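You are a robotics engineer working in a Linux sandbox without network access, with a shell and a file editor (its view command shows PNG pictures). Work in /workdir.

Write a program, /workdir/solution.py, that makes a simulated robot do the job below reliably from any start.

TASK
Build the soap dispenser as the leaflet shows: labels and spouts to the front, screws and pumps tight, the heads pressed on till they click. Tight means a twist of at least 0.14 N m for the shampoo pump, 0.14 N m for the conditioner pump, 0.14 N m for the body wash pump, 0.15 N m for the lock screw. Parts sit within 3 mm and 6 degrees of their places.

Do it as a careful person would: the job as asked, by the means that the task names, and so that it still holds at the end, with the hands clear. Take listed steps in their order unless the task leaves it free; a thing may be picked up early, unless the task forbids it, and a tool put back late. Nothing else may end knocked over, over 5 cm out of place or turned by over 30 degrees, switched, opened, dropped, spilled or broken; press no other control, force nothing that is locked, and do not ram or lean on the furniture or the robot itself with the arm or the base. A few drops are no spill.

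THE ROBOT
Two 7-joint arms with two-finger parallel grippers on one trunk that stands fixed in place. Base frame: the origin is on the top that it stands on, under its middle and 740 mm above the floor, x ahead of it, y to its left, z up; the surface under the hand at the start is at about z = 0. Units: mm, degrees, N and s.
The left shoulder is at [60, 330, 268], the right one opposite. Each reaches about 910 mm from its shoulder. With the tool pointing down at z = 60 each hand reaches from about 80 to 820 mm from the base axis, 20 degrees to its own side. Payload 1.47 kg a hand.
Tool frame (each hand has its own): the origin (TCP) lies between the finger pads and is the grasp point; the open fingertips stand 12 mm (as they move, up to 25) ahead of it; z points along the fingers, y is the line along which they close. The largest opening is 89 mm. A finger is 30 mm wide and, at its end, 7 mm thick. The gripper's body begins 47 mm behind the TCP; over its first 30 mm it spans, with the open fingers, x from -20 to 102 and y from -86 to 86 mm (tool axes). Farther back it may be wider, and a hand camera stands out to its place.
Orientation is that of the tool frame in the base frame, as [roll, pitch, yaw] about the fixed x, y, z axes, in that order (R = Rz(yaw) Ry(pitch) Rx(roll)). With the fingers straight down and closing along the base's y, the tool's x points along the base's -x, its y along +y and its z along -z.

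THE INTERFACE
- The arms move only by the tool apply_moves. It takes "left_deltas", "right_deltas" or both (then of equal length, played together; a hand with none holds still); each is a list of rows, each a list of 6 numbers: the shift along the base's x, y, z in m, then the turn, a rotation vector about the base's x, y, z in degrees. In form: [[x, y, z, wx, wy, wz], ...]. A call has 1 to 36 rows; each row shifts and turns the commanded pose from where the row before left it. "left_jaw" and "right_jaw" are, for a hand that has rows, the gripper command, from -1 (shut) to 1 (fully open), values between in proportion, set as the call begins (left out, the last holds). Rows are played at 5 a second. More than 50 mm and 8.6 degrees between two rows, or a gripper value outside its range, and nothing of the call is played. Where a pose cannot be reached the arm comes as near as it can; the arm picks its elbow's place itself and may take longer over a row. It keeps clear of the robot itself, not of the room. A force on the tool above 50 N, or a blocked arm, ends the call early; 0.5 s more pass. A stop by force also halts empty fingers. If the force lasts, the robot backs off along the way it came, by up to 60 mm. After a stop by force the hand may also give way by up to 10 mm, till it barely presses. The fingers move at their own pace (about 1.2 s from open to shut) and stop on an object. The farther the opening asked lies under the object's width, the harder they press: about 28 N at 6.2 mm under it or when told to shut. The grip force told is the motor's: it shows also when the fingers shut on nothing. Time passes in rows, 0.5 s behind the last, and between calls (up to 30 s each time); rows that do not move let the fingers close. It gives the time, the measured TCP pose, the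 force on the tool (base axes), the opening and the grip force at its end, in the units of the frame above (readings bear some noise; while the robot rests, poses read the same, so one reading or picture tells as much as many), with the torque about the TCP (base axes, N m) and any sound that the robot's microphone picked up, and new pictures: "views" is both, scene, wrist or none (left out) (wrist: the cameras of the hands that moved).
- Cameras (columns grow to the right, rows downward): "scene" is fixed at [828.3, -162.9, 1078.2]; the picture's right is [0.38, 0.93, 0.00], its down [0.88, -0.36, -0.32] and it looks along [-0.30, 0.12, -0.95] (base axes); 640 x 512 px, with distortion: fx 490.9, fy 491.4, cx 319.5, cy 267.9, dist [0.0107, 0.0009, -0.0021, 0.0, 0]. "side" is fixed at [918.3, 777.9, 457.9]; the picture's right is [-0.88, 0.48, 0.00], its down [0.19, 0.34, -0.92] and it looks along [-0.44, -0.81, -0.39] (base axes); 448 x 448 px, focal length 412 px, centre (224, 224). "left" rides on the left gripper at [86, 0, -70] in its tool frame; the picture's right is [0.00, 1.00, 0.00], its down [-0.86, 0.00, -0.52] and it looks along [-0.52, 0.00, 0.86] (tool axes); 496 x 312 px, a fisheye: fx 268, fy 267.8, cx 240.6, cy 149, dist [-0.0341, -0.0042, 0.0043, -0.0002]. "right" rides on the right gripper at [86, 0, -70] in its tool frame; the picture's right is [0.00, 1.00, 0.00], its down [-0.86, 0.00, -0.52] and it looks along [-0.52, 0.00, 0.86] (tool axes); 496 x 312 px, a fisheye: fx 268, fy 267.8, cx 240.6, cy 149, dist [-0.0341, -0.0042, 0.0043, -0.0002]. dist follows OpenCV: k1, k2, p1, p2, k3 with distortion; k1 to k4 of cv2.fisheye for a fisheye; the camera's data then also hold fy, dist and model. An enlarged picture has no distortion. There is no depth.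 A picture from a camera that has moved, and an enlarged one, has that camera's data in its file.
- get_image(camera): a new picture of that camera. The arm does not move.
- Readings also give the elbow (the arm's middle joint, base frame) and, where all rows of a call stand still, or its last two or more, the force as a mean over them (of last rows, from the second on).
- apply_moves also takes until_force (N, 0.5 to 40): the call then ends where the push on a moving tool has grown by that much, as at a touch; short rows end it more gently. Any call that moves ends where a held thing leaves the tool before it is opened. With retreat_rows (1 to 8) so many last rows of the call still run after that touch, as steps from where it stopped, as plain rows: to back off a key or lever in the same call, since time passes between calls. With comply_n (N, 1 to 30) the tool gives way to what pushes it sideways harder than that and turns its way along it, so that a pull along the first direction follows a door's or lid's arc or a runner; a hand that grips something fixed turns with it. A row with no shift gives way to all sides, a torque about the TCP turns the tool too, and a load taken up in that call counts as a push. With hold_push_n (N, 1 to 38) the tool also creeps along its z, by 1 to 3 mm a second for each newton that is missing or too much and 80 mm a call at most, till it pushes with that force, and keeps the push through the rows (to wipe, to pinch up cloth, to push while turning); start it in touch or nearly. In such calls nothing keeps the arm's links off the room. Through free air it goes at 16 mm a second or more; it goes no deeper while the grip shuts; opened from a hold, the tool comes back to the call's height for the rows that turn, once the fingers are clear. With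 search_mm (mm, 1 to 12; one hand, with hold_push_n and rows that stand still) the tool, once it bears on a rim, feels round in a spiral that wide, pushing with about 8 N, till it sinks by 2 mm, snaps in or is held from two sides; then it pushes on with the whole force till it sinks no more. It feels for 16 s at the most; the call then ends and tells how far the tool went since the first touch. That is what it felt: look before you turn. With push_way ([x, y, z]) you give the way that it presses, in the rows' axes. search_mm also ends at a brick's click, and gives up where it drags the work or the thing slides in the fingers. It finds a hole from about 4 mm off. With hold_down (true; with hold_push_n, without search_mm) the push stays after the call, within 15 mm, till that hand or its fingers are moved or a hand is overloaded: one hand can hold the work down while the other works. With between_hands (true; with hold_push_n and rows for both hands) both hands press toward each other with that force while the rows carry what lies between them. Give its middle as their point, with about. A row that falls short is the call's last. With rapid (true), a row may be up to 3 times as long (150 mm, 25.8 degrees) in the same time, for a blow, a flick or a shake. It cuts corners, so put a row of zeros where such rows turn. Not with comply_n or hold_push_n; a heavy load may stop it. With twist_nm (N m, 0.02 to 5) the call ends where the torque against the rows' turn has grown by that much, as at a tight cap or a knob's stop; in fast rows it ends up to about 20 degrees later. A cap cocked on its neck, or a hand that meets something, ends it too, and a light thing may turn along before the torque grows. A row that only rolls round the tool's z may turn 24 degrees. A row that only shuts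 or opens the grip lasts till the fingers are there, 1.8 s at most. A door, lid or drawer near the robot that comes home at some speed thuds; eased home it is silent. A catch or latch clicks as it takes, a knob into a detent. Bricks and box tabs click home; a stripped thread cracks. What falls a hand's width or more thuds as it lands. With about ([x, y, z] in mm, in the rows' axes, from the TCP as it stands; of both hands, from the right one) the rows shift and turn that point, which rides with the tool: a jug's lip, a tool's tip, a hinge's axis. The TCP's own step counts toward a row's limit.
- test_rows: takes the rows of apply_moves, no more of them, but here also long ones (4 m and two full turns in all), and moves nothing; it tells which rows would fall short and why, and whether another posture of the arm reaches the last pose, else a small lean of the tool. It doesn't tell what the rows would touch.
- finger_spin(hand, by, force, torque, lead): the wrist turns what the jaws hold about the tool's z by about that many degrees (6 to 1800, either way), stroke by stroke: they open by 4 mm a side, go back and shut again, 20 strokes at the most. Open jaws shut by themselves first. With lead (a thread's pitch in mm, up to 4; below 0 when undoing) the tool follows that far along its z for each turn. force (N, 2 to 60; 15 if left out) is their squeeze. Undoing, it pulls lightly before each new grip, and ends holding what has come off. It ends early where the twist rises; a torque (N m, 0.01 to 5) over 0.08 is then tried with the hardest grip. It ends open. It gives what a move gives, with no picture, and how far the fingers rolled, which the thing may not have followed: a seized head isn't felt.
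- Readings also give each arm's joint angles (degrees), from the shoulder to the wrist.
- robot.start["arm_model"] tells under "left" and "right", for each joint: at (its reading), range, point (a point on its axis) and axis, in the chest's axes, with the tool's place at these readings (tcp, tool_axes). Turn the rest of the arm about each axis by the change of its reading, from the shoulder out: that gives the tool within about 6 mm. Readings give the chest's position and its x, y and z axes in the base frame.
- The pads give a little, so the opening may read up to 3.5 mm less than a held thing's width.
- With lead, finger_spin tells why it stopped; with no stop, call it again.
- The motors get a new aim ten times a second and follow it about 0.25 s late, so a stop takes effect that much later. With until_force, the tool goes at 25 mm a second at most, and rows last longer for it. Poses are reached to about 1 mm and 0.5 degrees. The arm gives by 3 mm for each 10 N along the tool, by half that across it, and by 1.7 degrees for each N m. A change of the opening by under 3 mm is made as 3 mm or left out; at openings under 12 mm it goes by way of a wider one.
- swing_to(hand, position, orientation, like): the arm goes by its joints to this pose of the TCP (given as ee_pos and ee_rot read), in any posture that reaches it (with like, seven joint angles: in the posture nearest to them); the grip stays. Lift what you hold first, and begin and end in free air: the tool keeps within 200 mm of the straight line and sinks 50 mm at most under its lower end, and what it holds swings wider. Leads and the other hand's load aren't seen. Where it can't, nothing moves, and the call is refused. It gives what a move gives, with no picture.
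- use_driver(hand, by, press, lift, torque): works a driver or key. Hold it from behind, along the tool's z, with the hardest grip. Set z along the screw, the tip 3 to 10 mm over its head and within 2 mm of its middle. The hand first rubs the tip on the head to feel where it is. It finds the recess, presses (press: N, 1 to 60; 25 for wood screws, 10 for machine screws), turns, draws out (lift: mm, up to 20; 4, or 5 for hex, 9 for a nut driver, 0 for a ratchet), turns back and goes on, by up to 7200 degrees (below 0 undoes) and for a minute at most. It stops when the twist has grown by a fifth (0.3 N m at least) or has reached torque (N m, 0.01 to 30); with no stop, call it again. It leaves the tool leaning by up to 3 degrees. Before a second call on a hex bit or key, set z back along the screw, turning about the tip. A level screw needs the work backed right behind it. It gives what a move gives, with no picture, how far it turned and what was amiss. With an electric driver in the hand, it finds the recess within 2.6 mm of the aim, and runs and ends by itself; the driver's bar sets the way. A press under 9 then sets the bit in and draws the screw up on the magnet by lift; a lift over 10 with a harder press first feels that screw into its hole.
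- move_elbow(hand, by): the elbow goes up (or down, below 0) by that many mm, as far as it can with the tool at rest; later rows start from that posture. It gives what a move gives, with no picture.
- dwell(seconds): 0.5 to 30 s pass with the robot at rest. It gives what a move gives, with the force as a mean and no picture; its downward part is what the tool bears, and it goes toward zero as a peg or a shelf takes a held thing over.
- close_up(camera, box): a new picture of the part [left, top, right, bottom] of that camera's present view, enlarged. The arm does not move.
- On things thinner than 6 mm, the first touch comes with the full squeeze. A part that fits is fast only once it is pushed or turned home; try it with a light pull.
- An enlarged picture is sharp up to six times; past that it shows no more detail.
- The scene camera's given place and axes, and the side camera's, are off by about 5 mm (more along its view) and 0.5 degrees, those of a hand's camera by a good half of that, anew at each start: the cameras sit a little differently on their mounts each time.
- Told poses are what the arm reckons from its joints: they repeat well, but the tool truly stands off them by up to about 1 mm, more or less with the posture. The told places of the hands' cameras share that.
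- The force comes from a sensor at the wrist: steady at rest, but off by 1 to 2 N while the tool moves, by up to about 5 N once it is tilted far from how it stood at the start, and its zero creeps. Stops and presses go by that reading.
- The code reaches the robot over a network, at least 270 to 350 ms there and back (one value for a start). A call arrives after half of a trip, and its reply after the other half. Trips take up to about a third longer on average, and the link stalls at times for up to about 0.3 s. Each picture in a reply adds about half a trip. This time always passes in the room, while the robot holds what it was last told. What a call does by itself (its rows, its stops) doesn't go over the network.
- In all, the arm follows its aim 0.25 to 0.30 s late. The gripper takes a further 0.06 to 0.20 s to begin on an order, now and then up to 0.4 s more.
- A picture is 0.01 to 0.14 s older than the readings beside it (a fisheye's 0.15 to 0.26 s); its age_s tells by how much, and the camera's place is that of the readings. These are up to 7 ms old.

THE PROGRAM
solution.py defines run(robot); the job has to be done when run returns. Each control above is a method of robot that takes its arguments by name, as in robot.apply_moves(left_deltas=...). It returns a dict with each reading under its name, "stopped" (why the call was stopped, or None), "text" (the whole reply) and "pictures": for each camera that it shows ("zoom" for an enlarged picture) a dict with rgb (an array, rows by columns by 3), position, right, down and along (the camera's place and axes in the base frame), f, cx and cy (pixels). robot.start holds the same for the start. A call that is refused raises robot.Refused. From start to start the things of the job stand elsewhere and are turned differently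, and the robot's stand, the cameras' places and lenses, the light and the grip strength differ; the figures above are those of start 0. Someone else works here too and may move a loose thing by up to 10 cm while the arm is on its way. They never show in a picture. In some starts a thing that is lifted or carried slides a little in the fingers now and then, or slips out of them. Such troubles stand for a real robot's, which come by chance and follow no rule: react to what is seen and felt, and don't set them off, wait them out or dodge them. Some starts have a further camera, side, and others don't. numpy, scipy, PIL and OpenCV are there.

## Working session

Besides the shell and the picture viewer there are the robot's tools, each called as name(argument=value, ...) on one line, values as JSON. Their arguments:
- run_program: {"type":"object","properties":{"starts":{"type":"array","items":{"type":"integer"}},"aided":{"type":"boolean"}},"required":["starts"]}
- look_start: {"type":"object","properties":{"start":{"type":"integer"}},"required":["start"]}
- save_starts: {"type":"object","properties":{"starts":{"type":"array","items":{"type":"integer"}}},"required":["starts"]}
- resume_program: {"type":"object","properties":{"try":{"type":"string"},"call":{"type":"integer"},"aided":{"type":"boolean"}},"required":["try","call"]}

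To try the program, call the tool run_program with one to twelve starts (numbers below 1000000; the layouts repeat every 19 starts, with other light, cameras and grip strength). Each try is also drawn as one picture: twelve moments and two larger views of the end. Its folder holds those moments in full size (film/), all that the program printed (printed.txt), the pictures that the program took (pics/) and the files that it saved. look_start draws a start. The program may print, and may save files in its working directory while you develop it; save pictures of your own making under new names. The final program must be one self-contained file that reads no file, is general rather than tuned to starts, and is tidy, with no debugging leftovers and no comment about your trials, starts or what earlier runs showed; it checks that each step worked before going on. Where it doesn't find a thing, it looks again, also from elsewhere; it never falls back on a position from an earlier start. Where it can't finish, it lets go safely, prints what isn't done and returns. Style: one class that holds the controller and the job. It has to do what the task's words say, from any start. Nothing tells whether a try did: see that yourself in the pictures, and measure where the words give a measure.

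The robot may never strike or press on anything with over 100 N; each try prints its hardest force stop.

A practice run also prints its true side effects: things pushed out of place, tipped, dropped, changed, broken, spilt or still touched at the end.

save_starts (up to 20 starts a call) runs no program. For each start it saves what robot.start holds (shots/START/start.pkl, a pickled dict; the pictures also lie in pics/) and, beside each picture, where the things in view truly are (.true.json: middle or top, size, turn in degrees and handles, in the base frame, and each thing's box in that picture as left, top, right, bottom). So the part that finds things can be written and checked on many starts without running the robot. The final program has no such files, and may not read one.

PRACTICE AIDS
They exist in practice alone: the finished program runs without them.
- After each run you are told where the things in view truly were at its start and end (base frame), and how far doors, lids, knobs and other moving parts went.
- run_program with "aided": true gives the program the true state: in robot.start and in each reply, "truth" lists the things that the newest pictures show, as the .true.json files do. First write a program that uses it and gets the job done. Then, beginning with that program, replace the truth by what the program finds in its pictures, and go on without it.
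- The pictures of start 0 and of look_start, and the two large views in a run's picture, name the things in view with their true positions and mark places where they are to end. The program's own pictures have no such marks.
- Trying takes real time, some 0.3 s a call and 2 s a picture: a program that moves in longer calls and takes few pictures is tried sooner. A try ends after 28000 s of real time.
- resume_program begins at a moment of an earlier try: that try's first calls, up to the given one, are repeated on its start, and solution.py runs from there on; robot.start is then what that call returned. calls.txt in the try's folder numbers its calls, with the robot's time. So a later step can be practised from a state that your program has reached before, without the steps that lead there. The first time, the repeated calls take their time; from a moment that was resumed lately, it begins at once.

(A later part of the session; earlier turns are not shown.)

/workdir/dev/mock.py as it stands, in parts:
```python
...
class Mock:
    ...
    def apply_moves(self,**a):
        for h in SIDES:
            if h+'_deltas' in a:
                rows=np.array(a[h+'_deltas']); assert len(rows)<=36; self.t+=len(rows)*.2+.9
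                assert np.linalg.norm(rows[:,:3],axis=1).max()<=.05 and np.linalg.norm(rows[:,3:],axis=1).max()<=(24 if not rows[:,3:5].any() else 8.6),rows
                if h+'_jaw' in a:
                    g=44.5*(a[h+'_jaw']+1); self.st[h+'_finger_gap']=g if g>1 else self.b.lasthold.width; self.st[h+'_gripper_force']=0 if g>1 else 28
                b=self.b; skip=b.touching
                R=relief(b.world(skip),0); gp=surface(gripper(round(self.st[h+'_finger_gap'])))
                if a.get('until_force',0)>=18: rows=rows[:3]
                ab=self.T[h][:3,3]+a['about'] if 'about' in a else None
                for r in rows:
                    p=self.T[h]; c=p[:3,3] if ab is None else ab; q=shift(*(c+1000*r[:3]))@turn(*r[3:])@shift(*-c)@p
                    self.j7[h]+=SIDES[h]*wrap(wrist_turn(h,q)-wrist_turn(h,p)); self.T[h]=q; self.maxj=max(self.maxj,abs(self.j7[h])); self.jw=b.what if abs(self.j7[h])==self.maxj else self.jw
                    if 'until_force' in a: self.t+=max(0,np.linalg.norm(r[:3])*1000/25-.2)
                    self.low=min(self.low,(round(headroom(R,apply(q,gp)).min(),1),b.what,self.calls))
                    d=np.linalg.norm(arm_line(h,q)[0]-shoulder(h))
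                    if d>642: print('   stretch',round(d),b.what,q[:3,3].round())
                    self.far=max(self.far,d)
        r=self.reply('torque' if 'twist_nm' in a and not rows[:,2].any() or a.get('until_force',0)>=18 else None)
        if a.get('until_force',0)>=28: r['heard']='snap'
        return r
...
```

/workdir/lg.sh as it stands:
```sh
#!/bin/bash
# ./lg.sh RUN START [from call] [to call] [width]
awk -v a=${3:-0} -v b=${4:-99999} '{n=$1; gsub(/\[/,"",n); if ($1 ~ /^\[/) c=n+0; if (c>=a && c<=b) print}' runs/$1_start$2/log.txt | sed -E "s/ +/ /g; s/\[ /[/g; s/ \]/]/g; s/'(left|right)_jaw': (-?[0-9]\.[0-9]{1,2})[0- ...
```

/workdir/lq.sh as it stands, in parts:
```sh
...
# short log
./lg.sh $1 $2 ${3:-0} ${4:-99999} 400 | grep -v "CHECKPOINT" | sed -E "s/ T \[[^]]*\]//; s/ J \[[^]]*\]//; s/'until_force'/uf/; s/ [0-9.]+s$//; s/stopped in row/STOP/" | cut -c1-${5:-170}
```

```bash
cd /workdir; python3 mont.py /tmp/m.png 4 0.6 runs/018_start139/fit060.jpg runs/018_start139/fit062.jpg runs/018_start141/fit068.jpg runs/018_start141/fit070.jpg runs/018_start142/fit063.jpg runs/018_start147/fit080.jpg runs/018_start151/fit082.jpg runs/018_start140/fit064.jpg; cat src/b_vision.py
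```

```text
# ---------------------------------------------------------------- solid models

# An upright prism with a rounded rectangle as its outline. Its kind is "body", "hole" or
# "mark" (an outline on a top).
Solid = namedtuple("Solid", "width depth radius low high x y kind", defaults=(0.0, 0.0, "body"))


def rod(diameter, low, high, x=0.0, y=0.0, kind="body"):
    return Solid(diameter, diameter, diameter / 2, low, high, x, y, kind)


@lru_cache(maxsize=None)
def outline(solid, step):
    """Points round a solid's outline, about step apart, and their outward normals."""
    points, normals = [], []
    half = np.array([solid.width, solid.depth]) / 2 - solid.radius
    corners = half * np.array([[1, 1], [-1, 1], [-1, -1], [1, -1]])
    for k in range(4):
        count = max(1, round(solid.radius * math.pi / 2 / step))
        angles = (k + (np.arange(count) + 0.5) / count) * math.pi / 2
        arc = np.stack([np.cos(angles), np.sin(angles)], 1)
        points.append(corners[k] + solid.radius * arc)
        normals.append(arc)
        side = corners[(k + 1) % 4] - corners[k]
        count = round(np.linalg.norm(side) / step)
        points.append(corners[k] + np.outer((np.arange(count) + 0.5) / max(count, 1), side))
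        facing = np.array([math.cos((k + 1) * math.pi / 2), math.sin((k + 1) * math.pi / 2)])
        points[-1] = points[-1] + solid.radius * facing
        normals.append(np.tile(facing, (count, 1)))
    return np.vstack(points) + [solid.x, solid.y], np.vstack(normals)


@lru_cache(maxsize=None)
def surface(model):
    """Points all over a model."""
    points = []
    for solid in model:
        if solid.kind == "body":
            rim, middle = outline(solid, 4.0)[0], np.array([solid.x, solid.y])
            rings = [(rim, z) for z in np.linspace(solid.low, solid.high, math.ceil((solid.high - solid.low) / 12) + 1)]
            rings += [(middle + share * (rim[::2] - middle), z) for share in (0.3, 0.65) for z in (solid.low, solid.high)]
            points += [np.column_stack([ring, np.full(len(ring), z)]) for ring, z in rings]
    return np.vstack(points)


def extent(solid, directions):
    """How far a solid's outline extends along each of these level directions."""
    half = np.array([solid.width, solid.depth]) / 2 - solid.radius
    return np.abs(directions) @ half + solid.radius + directions @ [solid.x, solid.y]


def widened(solid, by):
    return solid._replace(width=solid.width + 2 * by, depth=solid.depth + 2 * by, radius=max(solid.radius + by, 0.1))


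def grown(model, by):
    return tuple(widened(solid, by)._replace(low=solid.low - by, high=solid.high + by) for solid in model)


MAP = (1800, 3200)  # cells of half a mm, from the base forward and to both sides


def cells(points):
    return np.round(2 * points[:, :2] + [0, MAP[1] / 2]).astype(np.int32)


def relief(things, margin):
    """A map of how high the things (models and poses) reach, each widened by a margin."""
    blocks = []
    for model, pose in things:
        for solid in model:
            solid = widened(solid, margin if solid.kind == "body" else -margin)
            if solid.kind != "mark" and min(solid.width, solid.depth) > 1:
                rim = outline(solid, 2.0)[0]
                points = apply(pose, np.vstack([np.insert(rim, 2, z, 1) for z in (solid.low, solid.high)]))
                low, high = points[:, 2].min(), points[:, 2].max()
                blocks.append((high, high if solid.kind == "body" else low, cv2.convexHull(cells(points)[:, ::-1])))
    heights = np.zeros(MAP, np.float32)
    for _, level, hull in sorted(blocks, key=lambda block: block[0]):
        cv2.fillConvexPoly(heights, hull, level)
    return heights


def ground(heights, points):
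    """The heights of a relief under points."""
    return heights[tuple(np.clip(cells(points), 0, np.array(MAP) - 1).T)]


def headroom(heights, points):
    return points[:, 2] - ground(heights, points)


COMPASS = np.array([[math.cos(k * math.pi / 8), math.sin(k * math.pi / 8)] for k in range(16)])
FACES = np.vstack([np.column_stack([COMPASS, np.zeros(16)]), [[0, 0, 1], [0, 0, -1]]])


@lru_cache(maxsize=None)
def reaches(solid):
    """How far a solid extends toward each of the faces."""
    return np.append(extent(solid, COMPASS), [solid.high, -solid.low])


def hidden(model, points, eye):
    """Which points the model's solids hide from the eye (all in the model's frame)."""
    start, rate = points @ FACES.T, (eye - points) @ FACES.T
    nearest = np.minimum(start.min(0, initial=np.inf), FACES @ eye)
    model = [solid for solid in model if (nearest < reaches(solid) + 0.25).all()]
    rate = np.where(np.abs(rate) < 1e-9, 1e-9, rate)

    def passage(solid, growth):
        cross = (reaches(solid) + growth - start) / rate
        return np.where(rate < 0, cross, 0).max(1, initial=0), np.where(rate > 0, cross, 1).min(1, initial=1)

    holes = [passage(solid, 0.25) for solid in model if solid.kind == "hole"]
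    result = np.zeros(len(points), bool)
    for solid in model:
        if solid.kind == "body":
            enter, leave = passage(solid, -0.35)
            result |= np.all([enter < leave, *((first > enter) | (last < leave) for first, last in holes)], 0)
    return result


def contour(model, eye, step):
    """Points on the model's edges, their tangents, and whether the eye sees them."""
    points, tangents = [], []
    for solid in model:
        rim, normals = outline(solid, step)
        for z in {solid.high, solid.low}:
            points.append(np.column_stack([rim, np.full(len(rim), z)]))
            tangents.append(np.column_stack([-normals[:, 1], normals[:, 0], np.zeros(len(rim))]))
        if solid.kind == "body" and solid.high - solid.low > 5:
            angles = np.radians(np.arange(0.5, 360))
            round_ = np.stack([np.cos(angles), np.sin(angles)], 1)
            facing = round_ @ eye[:2] - extent(solid, round_) > 0
            half = np.array([solid.width, solid.depth]) / 2 - solid.radius
            count = round((solid.high - solid.low) / step)
            heights = solid.low + (np.arange(count) + 0.5) / max(count, 1) * (solid.high - solid.low)
            for normal in round_[facing != np.roll(facing, 1)]:
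                foot = np.sign(normal) * half + solid.radius * normal + [solid.x, solid.y]
                points.append(np.column_stack([np.tile(foot, (count, 1)), heights]))
                tangents.append(np.tile([0.0, 0.0, 1.0], (count, 1)))
    points = np.vstack(points)
    return points, np.vstack(tangents), ~hidden(model, points, eye)


# ---------------------------------------------------------------- pictures

def camera_pose(picture):
    pose = np.eye(4)
    pose[:3] = np.column_stack([picture[k] for k in ("right", "down", "along", "position")])
    pose[:3, :3] = Rotation.from_matrix(pose[:3, :3]).as_matrix()
    return pose


def make_view(picture, mount, screens=()):
    """A picture with its camera's pose, corrected by mount. Screens: (model, pose) in its way."""
    told = camera_pose(picture)
    image = cv2.GaussianBlur(picture["rgb"].astype(np.float32), (0, 0), 0.9)
    noise = float(np.quantile(np.sqrt((np.diff(image, axis=1) ** 2).mean(2)), 0.4))
    return dict(picture, told=told, pose=told @ mount, image=image, noise=noise, screens=list(screens), fields={})


def shrunk(picture, factor):
    """An enlarged picture with fewer pixels, and so with less noise."""
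    if factor >= 1:
        return picture
    rgb = cv2.resize(picture["rgb"].astype(np.float32), None, fx=factor, fy=factor, interpolation=cv2.INTER_AREA)
    return dict(picture, rgb=rgb, f=picture["f"] * factor, fy=picture.get("fy", picture["f"]) * factor,
                **{key: (picture[key] + 0.5) * factor - 0.5 for key in ("cx", "cy")})


def project(view, points, pose=None):
    local = apply(inv(view["pose"] if pose is None else pose), points)
    x, y, z = local[..., 0], local[..., 1], local[..., 2]
    if view.get("model") == "fisheye":
        radius = np.hypot(x, y) + 1e-9
        angle = np.arctan2(radius, z)
        scale = angle * np.polyval(np.append(view["dist"][::-1], 1), angle ** 2) / radius
        x, y = x * scale, y * scale
    else:
        x, y = x / np.maximum(z, 1e-3), y / np.maximum(z, 1e-3)
        if view.get("model") == "radial":
            k1, k2, p1, p2, k3 = view["dist"]
            r2 = x * x + y * y
            gain = 1 + r2 * (k1 + r2 * (k2 + r2 * k3))
            x, y = (x * gain + 2 * p1 * x * y + p2 * (r2 + 2 * x * x),
                    y * gain + 2 * p2 * x * y + p1 * (r2 + 2 * y * y))
    return np.stack([view["cx"] + view["f"] * x, view["cy"] + view.get("fy", view["f"]) * y], -1)


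def sample(image, pixels):
    pixels = np.asarray(pixels, np.float32)
    grid = pixels.reshape(len(pixels), -1, 2)
    values = cv2.remap(image, grid, None, cv2.INTER_LINEAR, borderMode=cv2.BORDER_REPLICATE)
    return values.reshape(pixels.shape[:-1] + image.shape[2:])


def in_sight(view, points, others=()):
    pixels = project(view, points)
    seen = ((pixels > 3) & (pixels < np.array(view["image"].shape[1::-1]) - 4)).all(-1)
    for model, pose in view["screens"] + list(others):
        back = inv(pose)
        seen[seen] = ~hidden(model, apply(back, points[seen]), apply(back, view["pose"][:3, 3]))
    return seen


def grain(view, point):
    """The size of a pixel at a point, in mm."""
    return 0.1 / max(np.linalg.norm(np.diff(project(view, [point, point + 0.1 * view["pose"][:3, 0]]), axis=0)), 1e-3)


def visible_edges(view, model, pose, step, others=()):
    """The model's edge points that a view shows, with their pixels and normals in the picture."""
    points, tangents, seen = contour(model, apply(inv(pose), view["pose"][:3, 3]), step)
    seen[seen] = in_sight(view, apply(pose, points[seen]), others)
    points, tangents = points[seen], tangents[seen]
    pixels = project(view, apply(pose, points))
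    along = project(view, apply(pose, points + 0.1 * tangents)) - pixels
    along /= np.linalg.norm(along, axis=1, keepdims=True) + 1e-9
    return points, pixels, along[:, ::-1] * [1, -1]


def edge_field(image, blur):
    """Thin edges as a blurred field of doubled normal angles: about 1 long on a clear edge."""
    light = np.log(image + 14.0)
    gx, gy = (cv2.Sobel(light, cv2.CV_32F, dx, 1 - dx, scale=0.125) for dx in (1, 0))
    xx, yy, xy = (gx * gx).mean(2), (gy * gy).mean(2), (gx * gy).mean(2)
    power = xx + yy
    angle = 0.5 * np.arctan2(2 * xy, xx - yy)
    rows, columns = np.indices(power.shape, np.float32)
    ridge = np.ones(power.shape, bool)
    for way in (1, -1):
        ridge &= power >= cv2.remap(power, columns + way * np.cos(angle), rows + way * np.sin(angle), cv2.INTER_LINEAR)
    field = np.dstack([xx - yy, 2 * xy]) * (ridge / (power + 0.02 ** 2))[..., None]
    field = cv2.GaussianBlur(field.astype(np.float32), (0, 0), blur) * (2.5 * blur)
    return field / np.maximum(np.linalg.norm(field, axis=2, keepdims=True), 1)


def doubled(normals):
    return np.stack([normals[..., 0] ** 2 - normals[..., 1] ** 2, 2 * normals[..., 0] * normals[..., 1]], -1)


def nearest_edges(view, pixels, normals, window):
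    """For each pixel the offset along its normal to the best edge within window, and its trust."""
    offsets = np.arange(-math.ceil(window) - 2, math.ceil(window) + 2.1, 0.5)
    line = pixels[:, None] + offsets[None, :, None] * normals[:, None]
    sideways = normals[:, None, ::-1] * [1.2, -1.2]
    profile = sum(sample(view["image"], line + k * sideways) for k in (-1, 0, 1)) / 3
    slope = np.sqrt(((profile[:, 2:] - profile[:, :-2]) ** 2).mean(2))
    faint = 0.02 * (profile[:, 2:-2].mean(2) + 14.0) + view["noise"]
    peak = (slope[:, 1:-1] >= slope[:, 2:]) & (slope[:, 1:-1] > slope[:, :-2])
    trust = peak * slope[:, 1:-1] ** 2 / (slope[:, 1:-1] ** 2 + faint ** 2)
    best = np.argmax(trust * np.exp(-(offsets[2:-2] / window) ** 2), axis=1)
    index = np.arange(len(best))
    before, at, after = (slope[index, best + k] for k in range(3))
    found = offsets[2:-2][best] + 0.25 * np.clip((after - before) / (2 * at - before - after + 1e-6), -1, 1)
    return found, trust[index, best] * (np.abs(found) <= window)


def stepped(pose, pivot, step):
    """A pose after a step (a shift and a rotation vector) in the pivot's frame."""
    return pivot @ nudge(step) @ inv(pivot) @ pose


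def motion(view, points, pose, pivot):
    """How the pixels of model points move with six small steps of the model."""
    base = project(view, apply(pose, points))
    after = [project(view, apply(stepped(pose, pivot, step), points)) for step in 0.01 * np.eye(6)]
    return (np.stack(after, -1) - base[..., None]) / 0.01


def spacing(model):
    """A step between edge points that suits the model's size."""
    size = max(max(s.width, s.depth, s.high - s.low) for s in model)
    return float(np.clip(size / 50, 0.6, 2.5))


def edge_terms(view, model, pose, pivot, window, others):
    """Linear equations (rows, offsets, weights) that draw a model onto the edges of one view."""
    points, pixels, normals = visible_edges(view, model, pose, spacing(model), others)
    if len(points) < 5:
        return np.zeros((0, 6)), np.zeros(0), np.zeros(0)
    size = grain(view, apply(pose, points.mean(0)))
    window = max(window / size, 1.5)
    offsets, trust = nearest_edges(view, pixels, normals, window)
    rows = np.einsum("ni,nij->nj", normals, motion(view, points, pose, pivot))
    return rows, offsets, trust / (1 + (offsets / (0.4 * window)) ** 2)


def agreement(views, model, pose, others=(), window=0.45):
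    """The share of the model's visible edges that the views bear out."""
    trusts = [np.zeros(5)]
    for view in views:
        points, pixels, normals = visible_edges(view, model, pose, spacing(model), others)
        if len(points):
            near = max(window / grain(view, apply(pose, points.mean(0))), 1.0)
            trusts.append(nearest_edges(view, pixels, normals, near)[1])
    return float(np.concatenate(trusts).mean())


def refine(views, model, pose, pivot, slack, others=(), windows=(1.5, 1.0, 0.7, 0.5, 0.4, 0.4)):
    """Draws a pose onto the nearest edges. Slack: how free each of its six steps is, 0 for fixed."""
    slack = np.asarray(slack, float)
    total = np.zeros(6)
    for window in windows:
        terms = [edge_terms(view, model, pose, pivot, window, others) for view in views]
        rows, offsets, weights = (np.concatenate(part) for part in zip(*terms))
        rows = rows * slack
        normal = rows.T @ (rows * 0.2 * weights[:, None]) + np.eye(6)
        step = np.linalg.solve(normal, rows.T @ (0.2 * weights * offsets) - total)
        total += step
        pose = stepped(pose, pivot, step * slack)
    return pose


def scan(views, model, pose, pivot, spans, step, others):
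    """Tries a lattice of small steps (spans: six half widths) from a pose; gives the best three."""
    lever = np.abs(apply(inv(pivot) @ pose, surface(model))).max()
    pitches = np.array([step] * 3 + [math.degrees(1.5 * step / lever)] * 3)
    axes = [pitch * np.arange(-count, count + 1) for pitch, count in zip(pitches, np.floor(spans / pitches + 0.3))]
    lattice = np.stack(np.meshgrid(*axes, indexing="ij"), -1).reshape(-1, 6).astype(np.float32)
    scores = np.zeros(len(lattice))
    for view in views:
        points, pixels, normals = visible_edges(view, model, pose, spacing(model), others)
        if len(points) < 5:
            continue
        every = slice(None, None, 1 + len(points) // 250)
        blur = round(max(0.6 * step / grain(view, apply(pose, points.mean(0))), 1.0), 1)
        if blur not in view["fields"]:
            view["fields"][blur] = edge_field(view["image"], blur)
        moves = motion(view, points[every], pose, pivot).astype(np.float32)
        for first in range(0, len(lattice), 4000):
            tried = pixels[every] + np.tensordot(lattice[first:first + 4000], moves, (1, 2))
            values = sample(view["fields"][blur], tried) * doubled(normals[every])
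            scores[first:first + 4000] += np.maximum(values.sum(2), 0).sum(1) * every.step
    poses = []
    while len(poses) < 3 and scores.max() >= 0:
        best = lattice[np.argmax(scores)]
        poses.append(stepped(pose, pivot, best))
        scores[(np.abs(lattice - best) <= 2.5 * pitches).all(1)] = -1
    return poses


def fit(views, model, pose, spans, others=(), step=1.0, pivot=None):
    """The pose near this one that suits the views best, and their agreement with it.

    The spans bound the six steps, which are taken about the pivot or else in a level frame.
    """
    pivot = flat(*pose[:3, 3], yaw_of(pose)) if pivot is None else pivot
    poses = [refine(views, model, start, pivot, spans, others, (1.2 * step, 0.8 * step, 0.6, 0.4, 0.4))
             for start in scan(views, model, pose, pivot, spans, step, others)]
    return best_of((each, agreement(views, model, each, others)) for each in poses)


def best_of(fits):
    return max(fits, key=lambda each: each[1])


def calibrate(sightings):
    """Finds a camera's mount, and the level poses of things that stand on the table.

    A sighting is a model and a list of views, each with the model's pose as that view shows it.
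    """
    marks = [(index, view, visible_edges(view, model, pose, 8.0)[0], pose)
             for index, (model, seen) in enumerate(sightings) for view, pose in seen]

    def unpack(values):
        return nudge(values[:6]), [flat(x, y, 0, yaw) for x, y, yaw in values[6:].reshape(-1, 3)]

    def errors(values):
        mount, poses = unpack(values)
        offsets = [(project(view, apply(poses[index], points), view["told"] @ mount)
                    - project(view, apply(pose, points))).ravel() / math.sqrt(len(points))
                   for index, view, points, pose in marks]
        return np.concatenate([*offsets, values[:6] * [0.03, 0.03, 0.02, 0.3, 0.3, 0.3]])

    starts = [(*seen[0][1][:2, 3], yaw_of(seen[0][1])) for _, seen in sightings]
    return unpack(least_squares(errors, np.append(np.zeros(6), starts)).x)
```

View /tmp/m.png

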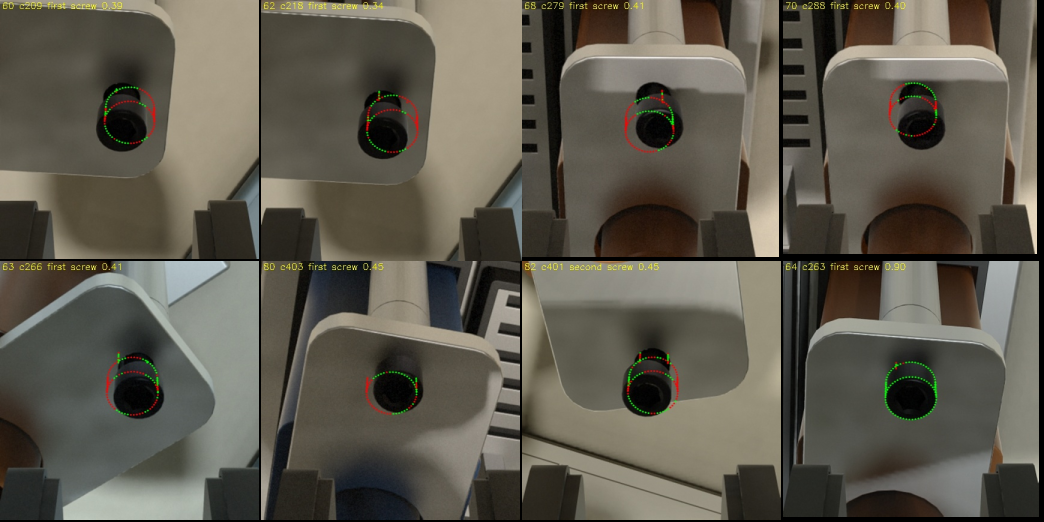

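```bash
cd /workdir; show(){ ./lg.sh 018 $1 $2 $3 400 | sed -E "s/ J \[[^]]*\]//; s/'until_force'/uf/; s/stopped in row/STOP/; s/'twist_nm'/tw/" | grep -v "find \|TEXT stopped in row\|TEXT STOP" | cut -c1-170; }; grep -n "FAILED" runs/018_start139/log.txt runs/018_start151/log.txt runs/018_start147/log.txt| cut -c1-160; show 139 229 275
```

```text
runs/018_start139/log.txt:386:[209 2301] FAILED tightening the first screw the first screw is not where it should be
runs/018_start139/log.txt:403:[218 2504] FAILED tightening the first screw the first screw is not where it should be
runs/018_start139/log.txt:420:[227 2685] FAILED tightening the first screw the first screw is not where it should be
runs/018_start139/log.txt:482:[277 3273] FAILED tightening the second screw the fingers did not close on the screw
runs/018_start139/log.txt:507:[293 3494] FAILED tightening the second screw the fingers did not close on the screw
runs/018_start139/log.txt:532:[309 3730] FAILED tightening the second screw the fingers did not close on the screw
runs/018_start151/log.txt:242:[131 1501] FAILED the yoke the yoke slipped out of the fingers
runs/018_start151/log.txt:418:[224 2767] FAILED the second screw the fingers did not close on the second screw
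runs/018_start151/log.txt:676:[401 4954] FAILED tightening the second screw the second screw is not where it should be
runs/018_start147/log.txt:687:[397 5173] FAILED tightening the first screw the first screw does not turn tight
runs/018_start147/log.txt:693:[403 5212] FAILED tightening the first screw the first screw is not where it should be
runs/018_start147/log.txt:709:[412 5358] FAILED tightening the first screw the first screw is not where it should be
runs/018_start147/log.txt:720:[422 5976] FAILED tightening the second screw the controller broke the call off; the robot may have moved
runs/018_start147/log.txt:747:[425 6085] FAILED tightening the second screw the left hand was stopped: stopped in row 9 (left hand): the held thing left the too
runs/018_start147/log.txt:763:[434 6286] FAILED tightening the second screw the stand is not where it should be
runs/018_start147/log.txt:784:[447 6446] FAILED the orange pump the stand is not where it should be
runs/018_start147/log.txt:802:[454 6666] FAILED the orange pump the stand is not where it should be
runs/018_start147/log.txt:819:[461 6895] FAILED the orange pump the stand is not where it should be
runs/018_start147/log.txt:851:[479 7095] FAILED the green pump the stand is not where it should be
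runs/018_start147/log.txt:870:[486 7349] FAILED the green pump the stand is not where it should be
runs/018_start147/log.txt:887:[493 7565] FAILED the green pump the stand is not where it should be
runs/018_start147/log.txt:917:[511 7726] FAILED the blue pump the stand is not where it should be
runs/018_start147/log.txt:936:[518 7920] FAILED the blue pump the stand is not where it should be
runs/018_start147/log.txt:954:[525 8119] FAILED the blue pump the stand is not where it should be
229 r 5 t677 [556.7 -106.5 224.9] y24 l0.0 F [0.6 -0.4 -0.3] T [0.05 0.08 0.01] gap 19.7 0.2 
230 r 16 t681 [329.6 -540.6 330.2] y-38 l0.1 F [0.5 -0.2 -0.3] T [0.02 0.08 0.01] gap 19.7 0.1 
230 STEP tightening the second screw t681
231 l 17 {jaw -0.55} t685 [482.1 88.6 200.1] y-29 l0.5 F [0. 0.1 -0.7] T [-0.01 -0.02 -0.01] gap 19.7 0.1 
232 fit65 stand [534.56 -0.35 0. 110.25 0.] d [1.72 1.19 0. 0. 0. -0.04] score 0.68
233 fit66 second screw [479.97 90.06 109.71 -29.88 0.] d [-0.04 0.54 0.21 0. 0. 0.] score 0.89
233 left second screw 6.7 False
234 l 2 t689 [479.6 90.5 184.2] y-30 l0.3 F [0. 0.2 -0.4] T [-0.03 -0.02 0.] gap 19.7 0.0 
235 l 9 {uf: 4.0} t692 [479.7 90.2 153.8] y-30 l0.3 F [-0.1 0.2 -0.5] T [-0.01 -0.03 0.] gap 19.7 0.1 
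236 l 3 {jaw -0.65} t694 [479.8 90.2 153.9] y-30 l0.3 F [-0.3 0.3 -0.2] T [-0.04 -0.07 0.] gap 14.9 0.1 
237 l 6 t696 [479.7 89.8 153.7] y90 l0.3 F [0.4 0.2 -0.3] T [-0.03 0.04 -0.01] gap 14.9 0.0 
238 l 3 {jaw -1.0} t698 [479.9 90.3 153.6] y90 l0.4 F [0.8 0.1 -0.3] T [-0.01 0.02 -0.01] gap 8.9 27.9 
239 TRUE dispenser stand [535.0, -1.0, 58.0] 110.0 tilt 0
239 TRUE body wash flask [495.0, 51.0, 73.0] 111.0 tilt 0
239 TRUE drip pan [567.0, 11.0, 17.0] 110.0 tilt 0
239 l 11 {tw: 0.18} t701 [479.7 90.1 153.2] y230 l0.1 F [0.3 0.5 -0.3] T [-0.04 0.04 0.04] gap 8.4 27.7 
240 l 3 {jaw -0.65} t702 [479.7 90.1 153.1] y230 l0.1 F [0.4 0.3 -0.4] T [-0.03 0.04 -0.01] gap 14.9 0.1 
241 l 11 t706 [479.6 90.1 153.4] y90 l0.2 F [0.3 0.1 -0.6] T [-0.01 0.02 -0.01] gap 14.9 0.1 
242 l 3 {jaw -1.0} t708 [479.8 90.1 153.4] y90 l0.2 F [1. -0.1 -0.7] T [0. 0. 0.] gap 9.6 27.7 
243 TRUE screw [([481.0, 90.0, 120.0], 0)]
243 l 11 {tw: 0.18} t711 [479.8 90.1 152.8] y230 l0.0 F [-0.1 0.3 2.3] T [0. 0.06 0.04] gap 9.6 28.2 
244 l 3 {jaw -0.65} t712 [479.9 90.4 151.9] y230 l0.0 F [0. 0.2 -0.4] T [-0.02 -0.01 0.] gap 15.6 0.1 
245 l 11 t716 [480.1 90.3 151.8] y90 l0.1 F [0.2 0. -0.7] T [0. 0.01 -0.01] gap 15.6 0.2 
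246 l 3 {jaw -1.0} t717 [479.9 90.4 151.6] y90 l0.1 F [0.2 0. -0.6] T [0.01 0.03 -0.02] gap 9.6 28.2 
247 TRUE screw [([481.0, 90.0, 119.0], 0)]
247 l 11 {tw: 0.18} t720 [479.9 90.1 151.3] y230 l0.0 F [0.2 0.1 -0.5] T [0.01 0.01 0.04] gap 8.4 28.0 
248 l 3 {jaw -0.65} t722 [479.8 90.1 151.3] y230 l0.0 F [0.3 0.1 -0.5] T [-0.02 0.02 -0.01] gap 14.9 0.0 
249 l 11 t726 [480.4 90.5 150.4] y90 l0.1 F [-0.1 0.3 -0.6] T [-0.05 -0.04 -0.01] gap 14.9 0.1 
250 l 3 {jaw -1.0} t727 [480.1 90.5 150.4] y90 l0.1 F [-0.8 0.5 -0.8] T [-0.09 -0.03 0.] gap 9.6 27.8 
251 l 11 {tw: 0.18} t731 [479.6 90. 150.] y230 l0.2 F [-0.5 0.2 -0.5] T [0. -0.02 0.02] gap 9.6 28.0 
252 l 3 {jaw -0.65} t732 [479.6 90.1 149.9] y230 l0.2 F [0.1 0.2 -0.6] T [-0.02 0. -0.01] gap 15.6 0.1 
253 l 11 t736 [479.8 90.1 149.3] y90 l0.2 F [0.2 0.1 -0.5] T [-0.02 0.02 -0.01] gap 15.6 0.1 
254 l 3 {jaw -1.0} t738 [479.9 90.4 149.2] y90 l0.2 F [0.1 0.1 -0.4] T [-0.01 -0.03 0.] gap 9.6 27.3 
255 TRUE screw [([481.0, 90.0, 118.0], 0)]
255 l 11 {tw: 0.18} t741 [480.2 90.6 149.4] y230 l0.3 F [-0.4 1. 2.] T [-0.03 0.02 0.04] gap 8.4 27.9 
256 l 3 {jaw -0.65} t743 [480.3 90.9 148.5] y230 l0.3 F [0.1 0.2 -0.5] T [-0.03 0. 0.] gap 14.9 0.0 
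257 l 11 t746 [479.6 90.2 148.4] y90 l0.1 F [0.1 0.1 -0.5] T [-0.01 0.01 -0.01] gap 14.9 0.2 
258 l 3 {jaw -1.0} t748 [479.9 90.1 148.3] y90 l0.1 F [1.9 -0.1 -0.5] T [-0.01 0.01 -0.01] gap 9.6 27.6 
259 l 11 {tw: 0.18} t752 [480.1 90.5 147.5] y230 l0.2 F [0.3 0.6 -0.9] T [-0.04 -0.02 0.02] gap 9.6 27.4 
260 l 3 {jaw -0.65} t753 [480.1 90.5 147.4] y230 l0.2 F [-0.1 0.2 -0.7] T [-0.03 -0.03 0.] gap 15.6 0.1 
261 l 11 t756 [479.5 90. 147.1] y90 l0.3 F [0.2 -0.1 -0.5] T [0.02 0.02 -0.01] gap 15.6 0.1 
262 TRUE drip grid [566.0, 10.0, 26.0] 110.0 tilt 0
262 l 3 {jaw -1.0} t758 [479.6 90.3 147.] y90 l0.3 F [1.3 -0.1 -0.6] T [-0.01 0.04 -0.01] gap 9.6 27.8 
263 TRUE screw [([481.0, 90.0, 117.0], 0)]
263 l 11 {tw: 0.18} t762 [479.9 90.3 146.6] y230 l0.2 F [0.5 0.2 -0.6] T [-0.02 0.08 -0.02] gap 9.6 28.0 
264 l 3 {jaw -0.65} t763 [479.9 90.3 146.6] y230 l0.1 F [0.3 0.3 -0.6] T [-0.04 0.03 -0.01] gap 14.9 0.1 
265 l 11 t766 [480.1 90.4 146.5] y90 l0.1 F [0.3 -0.1 -0.7] T [0.01 0.02 0.] gap 14.9 0.1 
266 l 3 {jaw -1.0} t768 [479.8 89.9 146.4] y90 l0.1 F [1.7 0. -0.6] T [0.01 0. 0.04] gap 9.6 28.1 
267 TRUE screw [([481.0, 90.0, 116.0], 0)]
267 l 11 {tw: 0.18} t772 [480. 90.6 145.5] y230 l0.2 F [0.5 0.2 -0.6] T [0.01 -0.01 0.02] gap 9.6 28.1 
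268 l 3 {jaw -0.55} t773 [480. 90.6 145.4] y230 l0.2 F [0.1 -0.1 -0.6] T [0.01 -0.01 -0.01] gap 19.7 0.0 
269 l 4 t775 [479.3 90.2 190.2] y230 l0.3 F [0.1 0.1 -0.8] T [0. 0. -0.01] gap 19.7 0.1 
270 l 17 {jaw -0.55} t779 [480.2 90.1 192.1] y-30 l0.1 F [0.2 0.1 -0.6] T [0. 0.01 -0.01] gap 19.7 0.1 
271 fit67 stand [534.13 -0.66 0. 110.44 0.] d [-0.15 0.5 0. 0. 0. 0.19] score 0.69
272 fit68 second screw [479.44 90.06 105.7 -29.65 0.] d [-0.08 0.52 2.7 0. 0. -0.] score 0.90
272 left second screw 2.7 False
273 l 2 t783 [479. 90.2 181.1] y-29 l0.2 F [0.3 0.1 -0.6] T [0. 0.03 0.] gap 19.7 0.1 
274 l 9 {uf: 4.0} t786 [479.2 89.9 150.2] y-29 l0.1 F [0.1 -0.2 -0.5] T [0.03 0. 0.] gap 19.7 0.1 
275 l 3 {jaw -0.65} t788 [479.1 89.8 150.1] y-29 l0.1 F [-0.1 -0.1 -0.5] T [0.02 -0.03 0.] gap 15.6 0.0 
```

```bash
cd /workdir; show(){ ./lg.sh 018 $1 $2 $3 400 | sed -E "s/ J \[[^]]*\]//; s/ T \[[^]]*\]//; s/'until_force'/uf/; s/stopped in row/STOP/; s/'twist_nm'/tw/" | grep -v "find \|TEXT stopped in row\|TEXT STOP" | cut -c1-150; }; show 139 276 277; show 139 290 293; show 139 306 309; echo; show 147 270 335 | grep -v "jaw -0.65" | head -80
```

```text
276 l 6 t790 [479.3 90.3 150.2] y91 l0.1 F [-0.1 0. -0.5] gap 15.6 0.1 
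277 l 3 {jaw -1.0} t792 [479.6 90. 151.4] y91 l0.1 F [0.4 -0.3 2.] gap 0.0 23.0 
277 FAILED tightening the second screw the fingers did not close on the screw
290 l 9 {uf: 4.0} t844 [479.6 89.9 150.2] y-29 l0.2 F [0.3 0. -0.5] gap 19.9 0.0 
291 l 3 {jaw -0.65} t846 [479.6 89.9 150.4] y-29 l0.2 F [0.2 0. -0.5] gap 14.9 0.1 
292 l 6 t848 [480. 90.3 150.2] y91 l0.1 F [0.1 0.4 -0.7] gap 14.9 0.1 
293 l 3 {jaw -1.0} t850 [480.1 89.9 151.7] y91 l0.1 F [0.4 -0.4 1.9] gap 0.0 22.3 
293 FAILED tightening the second screw the fingers did not close on the screw
306 l 9 {uf: 4.0} t904 [479.7 90.2 150.5] y-29 l0.1 F [0.5 0. -0.3] gap 19.9 0.0 
307 l 3 {jaw -0.65} t905 [479.7 90.3 150.6] y-29 l0.1 F [0.4 -0.1 -0.3] gap 14.9 0.0 
308 l 6 t907 [479.2 89.8 150.4] y91 l0.1 F [0.4 -0.2 -0.5] gap 14.9 0.0 
309 l 3 {jaw -1.0} t909 [480.2 89.9 151.7] y91 l0.1 F [0.2 -0.7 2.] gap 0.0 21.6 
309 FAILED tightening the second screw the fingers did not close on the screw

270 TRUE screw [([322.0, -171.0, 4.0], 82)]
270 r 3 {jaw -1.0} t730 [330.1 -184.8 28.6] y121 l45.1 F [1.2 0. -0.9] gap 9.6 28.1 
271 TRUE screw [([321.0, -171.0, 24.0], 82)]
271 r 4 {uf: 7} t731 [329.6 -184.7 48.2] y121 l45.2 F [1.3 0.1 -1.4] gap 9.6 27.9 
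272 TRUE screw [([321.0, -172.0, 51.0], 2)]
272 r 29 t738 [342.8 -172.1 70.7] y0 l37.1 F [0.6 0. -0.7] gap 9.6 27.8 
273 moved 0.7
273 fit59 held second screw [321.55 -171.61 40.2 -179.91 0.33] d [-0.7 -0.06 -0. 0.27 0.17 -0.02] score 0.63
274 TRUE screw [([320.0, -171.0, 19.0], 3)]
274 r 4 t742 [342.4 -171.9 38.4] y0 l36.7 F [0.8 0.1 -0.6] gap 9.6 27.9 
275 TRUE screw [([321.0, -171.0, 12.0], 2)]
275 r 13 {uf: 2.5} t745 [343. -171.8 31.4] y0 l36.7 F [1. -0.1 -0.2] gap 9.6 27.8 STOP 9 ( 
276 TRUE screw [([321.0, -171.0, 12.0], 0)]
276 r 3 {jaw -0.55} t747 [342.9 -171.8 31.4] y0 l36.7 F [0.9 0. -0.6] gap 19.7 0.1 
277 r 4 t748 [342.1 -172. 77.4] y0 l36.6 F [0.9 0.2 -0.8] gap 19.7 0.1 
278 r 11 t752 [329.4 -175.9 75.] y-29 l0.1 F [0.8 0.1 -0.6] gap 19.7 0.0 
280 r 18 t756 [320.4 -161. 84.7] y92 l0.2 F [0.7 -0.1 -0.6] gap 19.7 0.1 
281 inspect [321.93 -172.1 12. 0. 0.] 0.77
281 fit60 inspect [321.93 -172.1 0. 0. 0.] d [0.46 -0.16 0. 0. 0. 0.] score 0.76
281 PLAN second screw left w9.8 take 0.0 lean 0 wound 2 cost 0.0 
282 r 20 t771 [330.3 -540.4 330.1] y-38 l0.4 F [0.8 -0.3 -0.7] gap 19.7 0.2 
283 l 24 {jaw -0.55} t777 [322.3 -173.7 73.7] y-60 l0.2 F [-0.2 -0.6 0.1] gap 19.9 0.0 
284 fit61 second screw [320.43 -170.75 0. -60. 0.] d [-1.92 -0.62 0. 0. 0. -0.] score 0.89
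285 l 2 t779 [320.5 -170.2 56.6] y-60 l0.1 F [-0.1 -0.6 0.] gap 19.9 0.1 
286 l 3 {uf: 6} t780 [320.7 -170.6 48.6] y-60 l0.2 F [-0.1 -0.5 0.] gap 19.9 0.1 
287 l 4 {uf: 3} t782 [320.5 -170.7 45.2] y-60 l0.2 F [-0.4 -0.4 -0.3] gap 19.9 0.0 
288 l 3 {jaw -1.0} t784 [320.5 -170.6 45.2] y-60 l0.2 F [-0.4 -0.5 -0.4] gap 8.9 27.9 
289 TRUE screw [([320.0, -171.0, 32.0], 0)]
289 l 4 {uf: 7} t786 [320.4 -170.7 65.] y-60 l0.2 F [-0.1 -1.1 -0.3] gap 8.9 28.0 
290 TRUE screw [([322.0, -67.0, 168.0], 0)]
290 l 9 t788 [321.7 -66.7 201.] y-62 l0.0 F [-0.4 -1. -0.4] gap 8.9 27.8 
291 moved 0.4
291 fit62 held second screw [321.71 -66.8 156. -61.5 0.04] d [-0.3 -0.24 -0. -0. 0.07 0.] score 0.82
291 fit63 stand [423.55 -34.35 0. 28.6 0.] d [-0.26 -0.09 0. 0. 0. 0.38] score 0.82
292 TRUE screw [([322.0, -68.0, 147.0], 0)]
292 l 3 t793 [321.5 -67.8 180.1] y-62 l0.0 F [-0.4 -0.7 -0.2] gap 8.9 28.6 
293 TRUE screw [([322.0, -68.0, 137.0], 0)]
293 l 3 {uf: 4.0} t794 [321.5 -67.6 170.3] y-62 l0.1 F [-0.3 -1. -0.2] gap 8.9 27.9 
294 moved 0.1
294 fit64 held second screw [321.2 -67.75 125.23 -61.51 0.18] d [0.03 -0.08 0.03 0.13 -0.09 -0.] score 0.90
294 fit65 yoke [412.55 -17.03 115. 28.6 0.] d [0.07 1.17 0. 0. 0. -0.] score 0.91
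295 TRUE screw [([321.0, -68.0, 137.0], 0)]
295 l 3 t797 [321.6 -67.5 170.3] y-61 l0.5 F [-0.2 -1.2 -0.7] gap 8.9 27.8 
296 TRUE body wash flask [467.0, 13.0, 73.0] 29.0 tilt 0
296 TRUE screw [([322.0, -66.0, 121.0], 0), ([504.0, 34.0, 121.0], 0)]
296 l 19 {uf: 3} t801 [322.2 -66.3 154.1] y-61 l0.5 F [0.5 -0.3 -0.4] gap 8.4 27.4 STOP 17 
296 short second screw [0. 0.] -0.3
297 l 3 {jaw -0.55} t802 [322.4 -67.1 154.] y-61 l0.5 F [-0.4 -1.1 -0.4] gap 19.9 0.1 
298 l 4 t804 [321.7 -67.1 199.4] y-61 l0.5 F [-0.2 -0.4 -0.2] gap 19.9 0.0 
299 fit66 second screw [321.68 -66.2 108.15 -61.4 0.] d [-0.33 0.68 -1.35 0. 0. 0.] score 0.90
299 seated second screw 0.9 [-0.33 0.68 -1.35 0. 0. 0.]
299 STEP tightening the first screw t804
300 l 10 {jaw -0.55} t808 [504. 32.2 199.4] y-34 l0.2 F [-0.5 -0.9 -0.2] gap 19.9 0.1 
301 fit67 stand [422.38 -33.68 0. 28.69 0.] d [-0.71 1.15 0. 0. 0. 0.09] score 0.69
302 fit68 first screw [503.27 32.75 103.63 -33.78 0.] d [0.02 0.32 -5.87 0. 0. 0.] score 0.47
302 left first screw 0.6 False
303 l 2 t812 [503.9 32.1 179.3] y-34 l0.1 F [-0.3 -1.1 -0.2] gap 19.9 0.0 
304 l 9 {uf: 4.0} t814 [503.6 32.8 148.4] y-34 l0.1 F [-0.1 -0.8 -0.1] gap 19.7 0.0 
306 l 6 t818 [503.3 32.1 149.5] y87 l0.4 F [-0.3 -1. -0.2] gap 14.9 0.0 
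307 l 3 {jaw -1.0} t820 [504.2 32.1 149.] y86 l0.3 F [2.4 -1.6 -0.1] gap 9.6 28.0 
308 TRUE drip pan [439.0, -63.0, 17.0] -151.0 tilt 0
308 TRUE screw [([504.0, 34.0, 120.0], 0)]
308 l 11 {tw: 0.18} t823 [505.4 35.4 148.2] y226 l0.1 F [2.3 2.7 -0.4] gap 9.6 28.2 
310 l 11 t828 [503.3 31.9 148.7] y87 l0.3 F [0.2 -1.1 0.] gap 15.1 0.2 
311 l 3 {jaw -1.0} t830 [504.2 32.1 148.6] y86 l0.1 F [2.4 -1.5 -0.5] gap 9.6 28.2 
312 l 11 {tw: 0.18} t833 [505.3 35.1 148.] y227 l0.3 F [4. 2.6 -0.2] gap 9.6 27.7 
314 l 11 t838 [503.8 32. 148.9] y86 l0.2 F [-0.3 -0.8 -0.1] gap 15.6 0.1 
315 l 3 {jaw -1.0} t840 [504.2 32.4 148.5] y86 l0.3 F [0.7 -0.8 -0.4] gap 9.6 28.6 
316 TRUE screw [([504.0, 34.0, 119.0], 0)]
316 l 11 {tw: 0.18} t844 [505. 34.9 147.9] y226 l0.1 F [0.8 3.2 0.] gap 9.6 28.2 
318 l 11 t849 [504.1 32.3 149.5] y87 l0.1 F [0.4 -0.7 0.8] gap 15.6 0.0 
319 l 3 {jaw -1.0} t851 [504.2 32.2 148.4] y86 l0.1 F [1.8 -2.6 -0.3] gap 9.6 27.8 
320 l 11 {tw: 0.18} t854 [505.4 35.2 147.7] y226 l0.2 F [1.6 2. 0.] gap 9.6 27.8 
321 l 3 {jaw -0.55} t856 [505.4 35.2 147.6] y226 l0.2 F [-0.3 -1.1 0.] gap 19.7 0.0 
322 l 4 t858 [502.9 32.3 194.2] y226 l0.1 F [-0.4 -0.9 -0.3] gap 19.7 0.0 
323 l 17 {jaw -0.55} t862 [503.6 32.3 192.2] y-34 l0.1 F [-0.1 -0.9 0.4] gap 19.7 0.0 
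324 fit69 stand [423.14 -34.44 0. 28.16 0.] d [0.3 -1.04 0. 0. 0. -0.54] score 0.71
325 fit70 first screw [504.42 31.2 106.01 -34.41 0.] d [-0.18 -0.15 3.01 0. 0. -0.] score 0.48
325 left first screw 3.0 False
326 l 2 t866 [504.1 31.9 181.1] y-34 l0.1 F [-0.5 -0.5 -0.3] gap 19.7 0.0 
```

```bash
cd /workdir; ./lg.sh 018 147 413 426 420 | grep -v "find " | cut -c1-330; sed -n 415,428p runs/018_start147/calls.txt | cut -c1-300; cat runs/018_start147/printed.txt | cut -c1-400 | head -8
```

```text
414 r 5 t1246 [503.1 32.8 218.2] y39 l0.3 F [1.4 0.6 -0.3] T [-0.07 0.22 -0.05] gap 19.7 0.0 J [12, 24, 34, 92, -14, 69, 10] 
415 r 19 t1250 [329.7 -540.2 329.6] y-38 l0.1 F [1.5 0.6 -0.3] T [-0.07 0.22 -0.05] gap 19.7 0.1 J [-30, -27, -6, 126, -3, 81, 3] 
415 STEP tightening the second screw t1250
416 l move_elbow {'by': 100} t1252 [330.4 540.2 329.2] y38 l0.1 F [0.1 -0.7 0.] T [0.1 0.01 0.02] gap 19.7 0.0 J [-9, -29, -22, 125, -10, 82, 11] 
417 l 20 {jaw -0.55} t1256 [320.8 -66.7 200.6] y-57 l0.2 F [0.3 -0.5 -0.1] T [0.07 0.04 0.01] gap 19.7 0.1 J [32, 3, 25, 119, -1, 58, 1] 
418 fit83 stand [422.69 -34.42 0. 28.63 0.] d [-0.31 0.22 0. 0. 0. 0.04] score 0.80
419 fit84 second screw [320.62 -66.67 104.92 -56.66 0.] d [-0.1 0.32 -4.58 0. 0. -0.] score 0.71
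419 left second screw 1.9 False
420 l 2 t1260 [321.1 -65.9 179.1] y-57 l0.4 F [0.2 -0.8 0.5] T [0.11 0.01 0.01] gap 19.7 0.1 J [32, 4, 25, 120, -3, 56, 2] 
421 l 9 {'until_force': 4.0} t1263 [320.6 -66.4 149.4] y-57 l0.4 F [-0.2 -1. 0.1] T [0.15 -0.04 0.] gap 19.7 0.1 J [32, 7, 25, 123, -4, 51, 3] 
422 FAILED tightening the second screw the controller broke the call off; the robot may have moved
423 TRUE screw [([322.0, -66.0, 119.0], 0)]
424 TRUE dispenser stand [418.0, -34.0, 66.0] 28.0 tilt 5
424 TRUE shampoo flask [356.0, -45.0, 87.0] 28.0 tilt 5
424 TRUE body wash flask [464.0, 13.0, 77.0] 28.0 tilt 5
424 TRUE conditioner flask [410.0, -15.0, 82.0] 28.0 tilt 5
424 TRUE drip grid [433.0, -63.0, 34.0] -152.0 tilt 5
424 TRUE bottle yoke [413.0, -14.0, 127.0] -152.0 tilt 5
424 TRUE drip pan [432.0, -64.0, 26.0] -152.0 tilt 5
424 TRUE screw [([322.0, -63.0, 136.0], 5), ([504.0, 35.0, 115.0], 5)]
424 l 5 t1328 [322.6 -62.6 164.5] y-37 l0.8 F [3.9 0.4 -14.4] T [0.15 0.05 0.06] gap 10.1 28.1 J [31, 6, 26, 122, -3, 54, 22] 
425 TRUE dispenser stand [351.0, 124.0, 64.0] -36.0 tilt 4
425 TRUE shampoo flask [313.0, 175.0, 83.0] -36.0 tilt 4
425 TRUE body wash flask [413.0, 102.0, 79.0] -36.0 tilt 4
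425 TRUE conditioner flask [363.0, 139.0, 81.0] -37.0 tilt 4
425 TRUE drip grid [333.0, 99.0, 30.0] 144.0 tilt 4
425 TRUE bottle yoke [362.0, 136.0, 126.0] 144.0 tilt 4
425 TRUE drip pan [332.0, 99.0, 22.0] 144.0 tilt 4
425 TRUE shampoo pump [343.0, 310.0, 81.0] 85.0 tilt 0
425 TRUE body wash pump [338.0, 255.0, 81.0] 85.0 tilt 0
425 TRUE conditioner pump [348.0, 366.0, 81.0] 85.0 tilt 0
425 TRUE shampoo pump head [436.0, 334.0, 13.0] 84.0 tilt 0
425 TRUE conditioner pump head [428.0, 218.0, 13.0] 88.0 tilt 0
425 TRUE body wash pump head [431.0, 275.0, 13.0] 84.0 tilt 0
425 TRUE screw [([279.0, 197.0, 130.0], 4), ([447.0, 75.0, 119.0], 4)]
425 l 19 t1331 [326.4 225.7 252.7] y-1 l0.5 F [1.1 -0.3 0.] T [0.05 0.16 0.02] gap 0.0 20.1 J [15, -39, 5, 146, 4, 72, 17] stopped in row 9 ( 
425 TEXT stopped in row 9 (left hand): the held thing left the tool; the commanded pose is now the measured one
425 FAILED tightening the second screw the left hand was stopped: stopped in row 9 (left hand): the held thing left the tool; the commanded pose is now the measured one
415 1250.1 s apply_moves
416 1251.5 s move_elbow
417 1256.4 s apply_moves
418 1256.7 s close_up
419 1258.4 s close_up
420 1260.0 s apply_moves
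421 1262.6 s apply_moves
422 1326.3 s close_up
423 1328.3 s apply_moves
424 1331.1 s apply_moves
425 1331.4 s close_up
426 1333.4 s apply_moves
427 1335.2 s apply_moves
428 1338.5 s apply_moves
tightening the first screw: the first screw does not turn tight
tightening the first screw: the first screw is not where it should be
tightening the first screw: the first screw is not where it should be
tightening the second screw: the controller broke the call off; the robot may have moved
tightening the second screw: the left hand was stopped: stopped in row 9 (left hand): the held thing left the tool; the commanded pose is now the measured one
tightening the second screw: the stand is not where it should be
the orange pump: the stand is not where it should be
the orange pump: the stand is not where it should be
```

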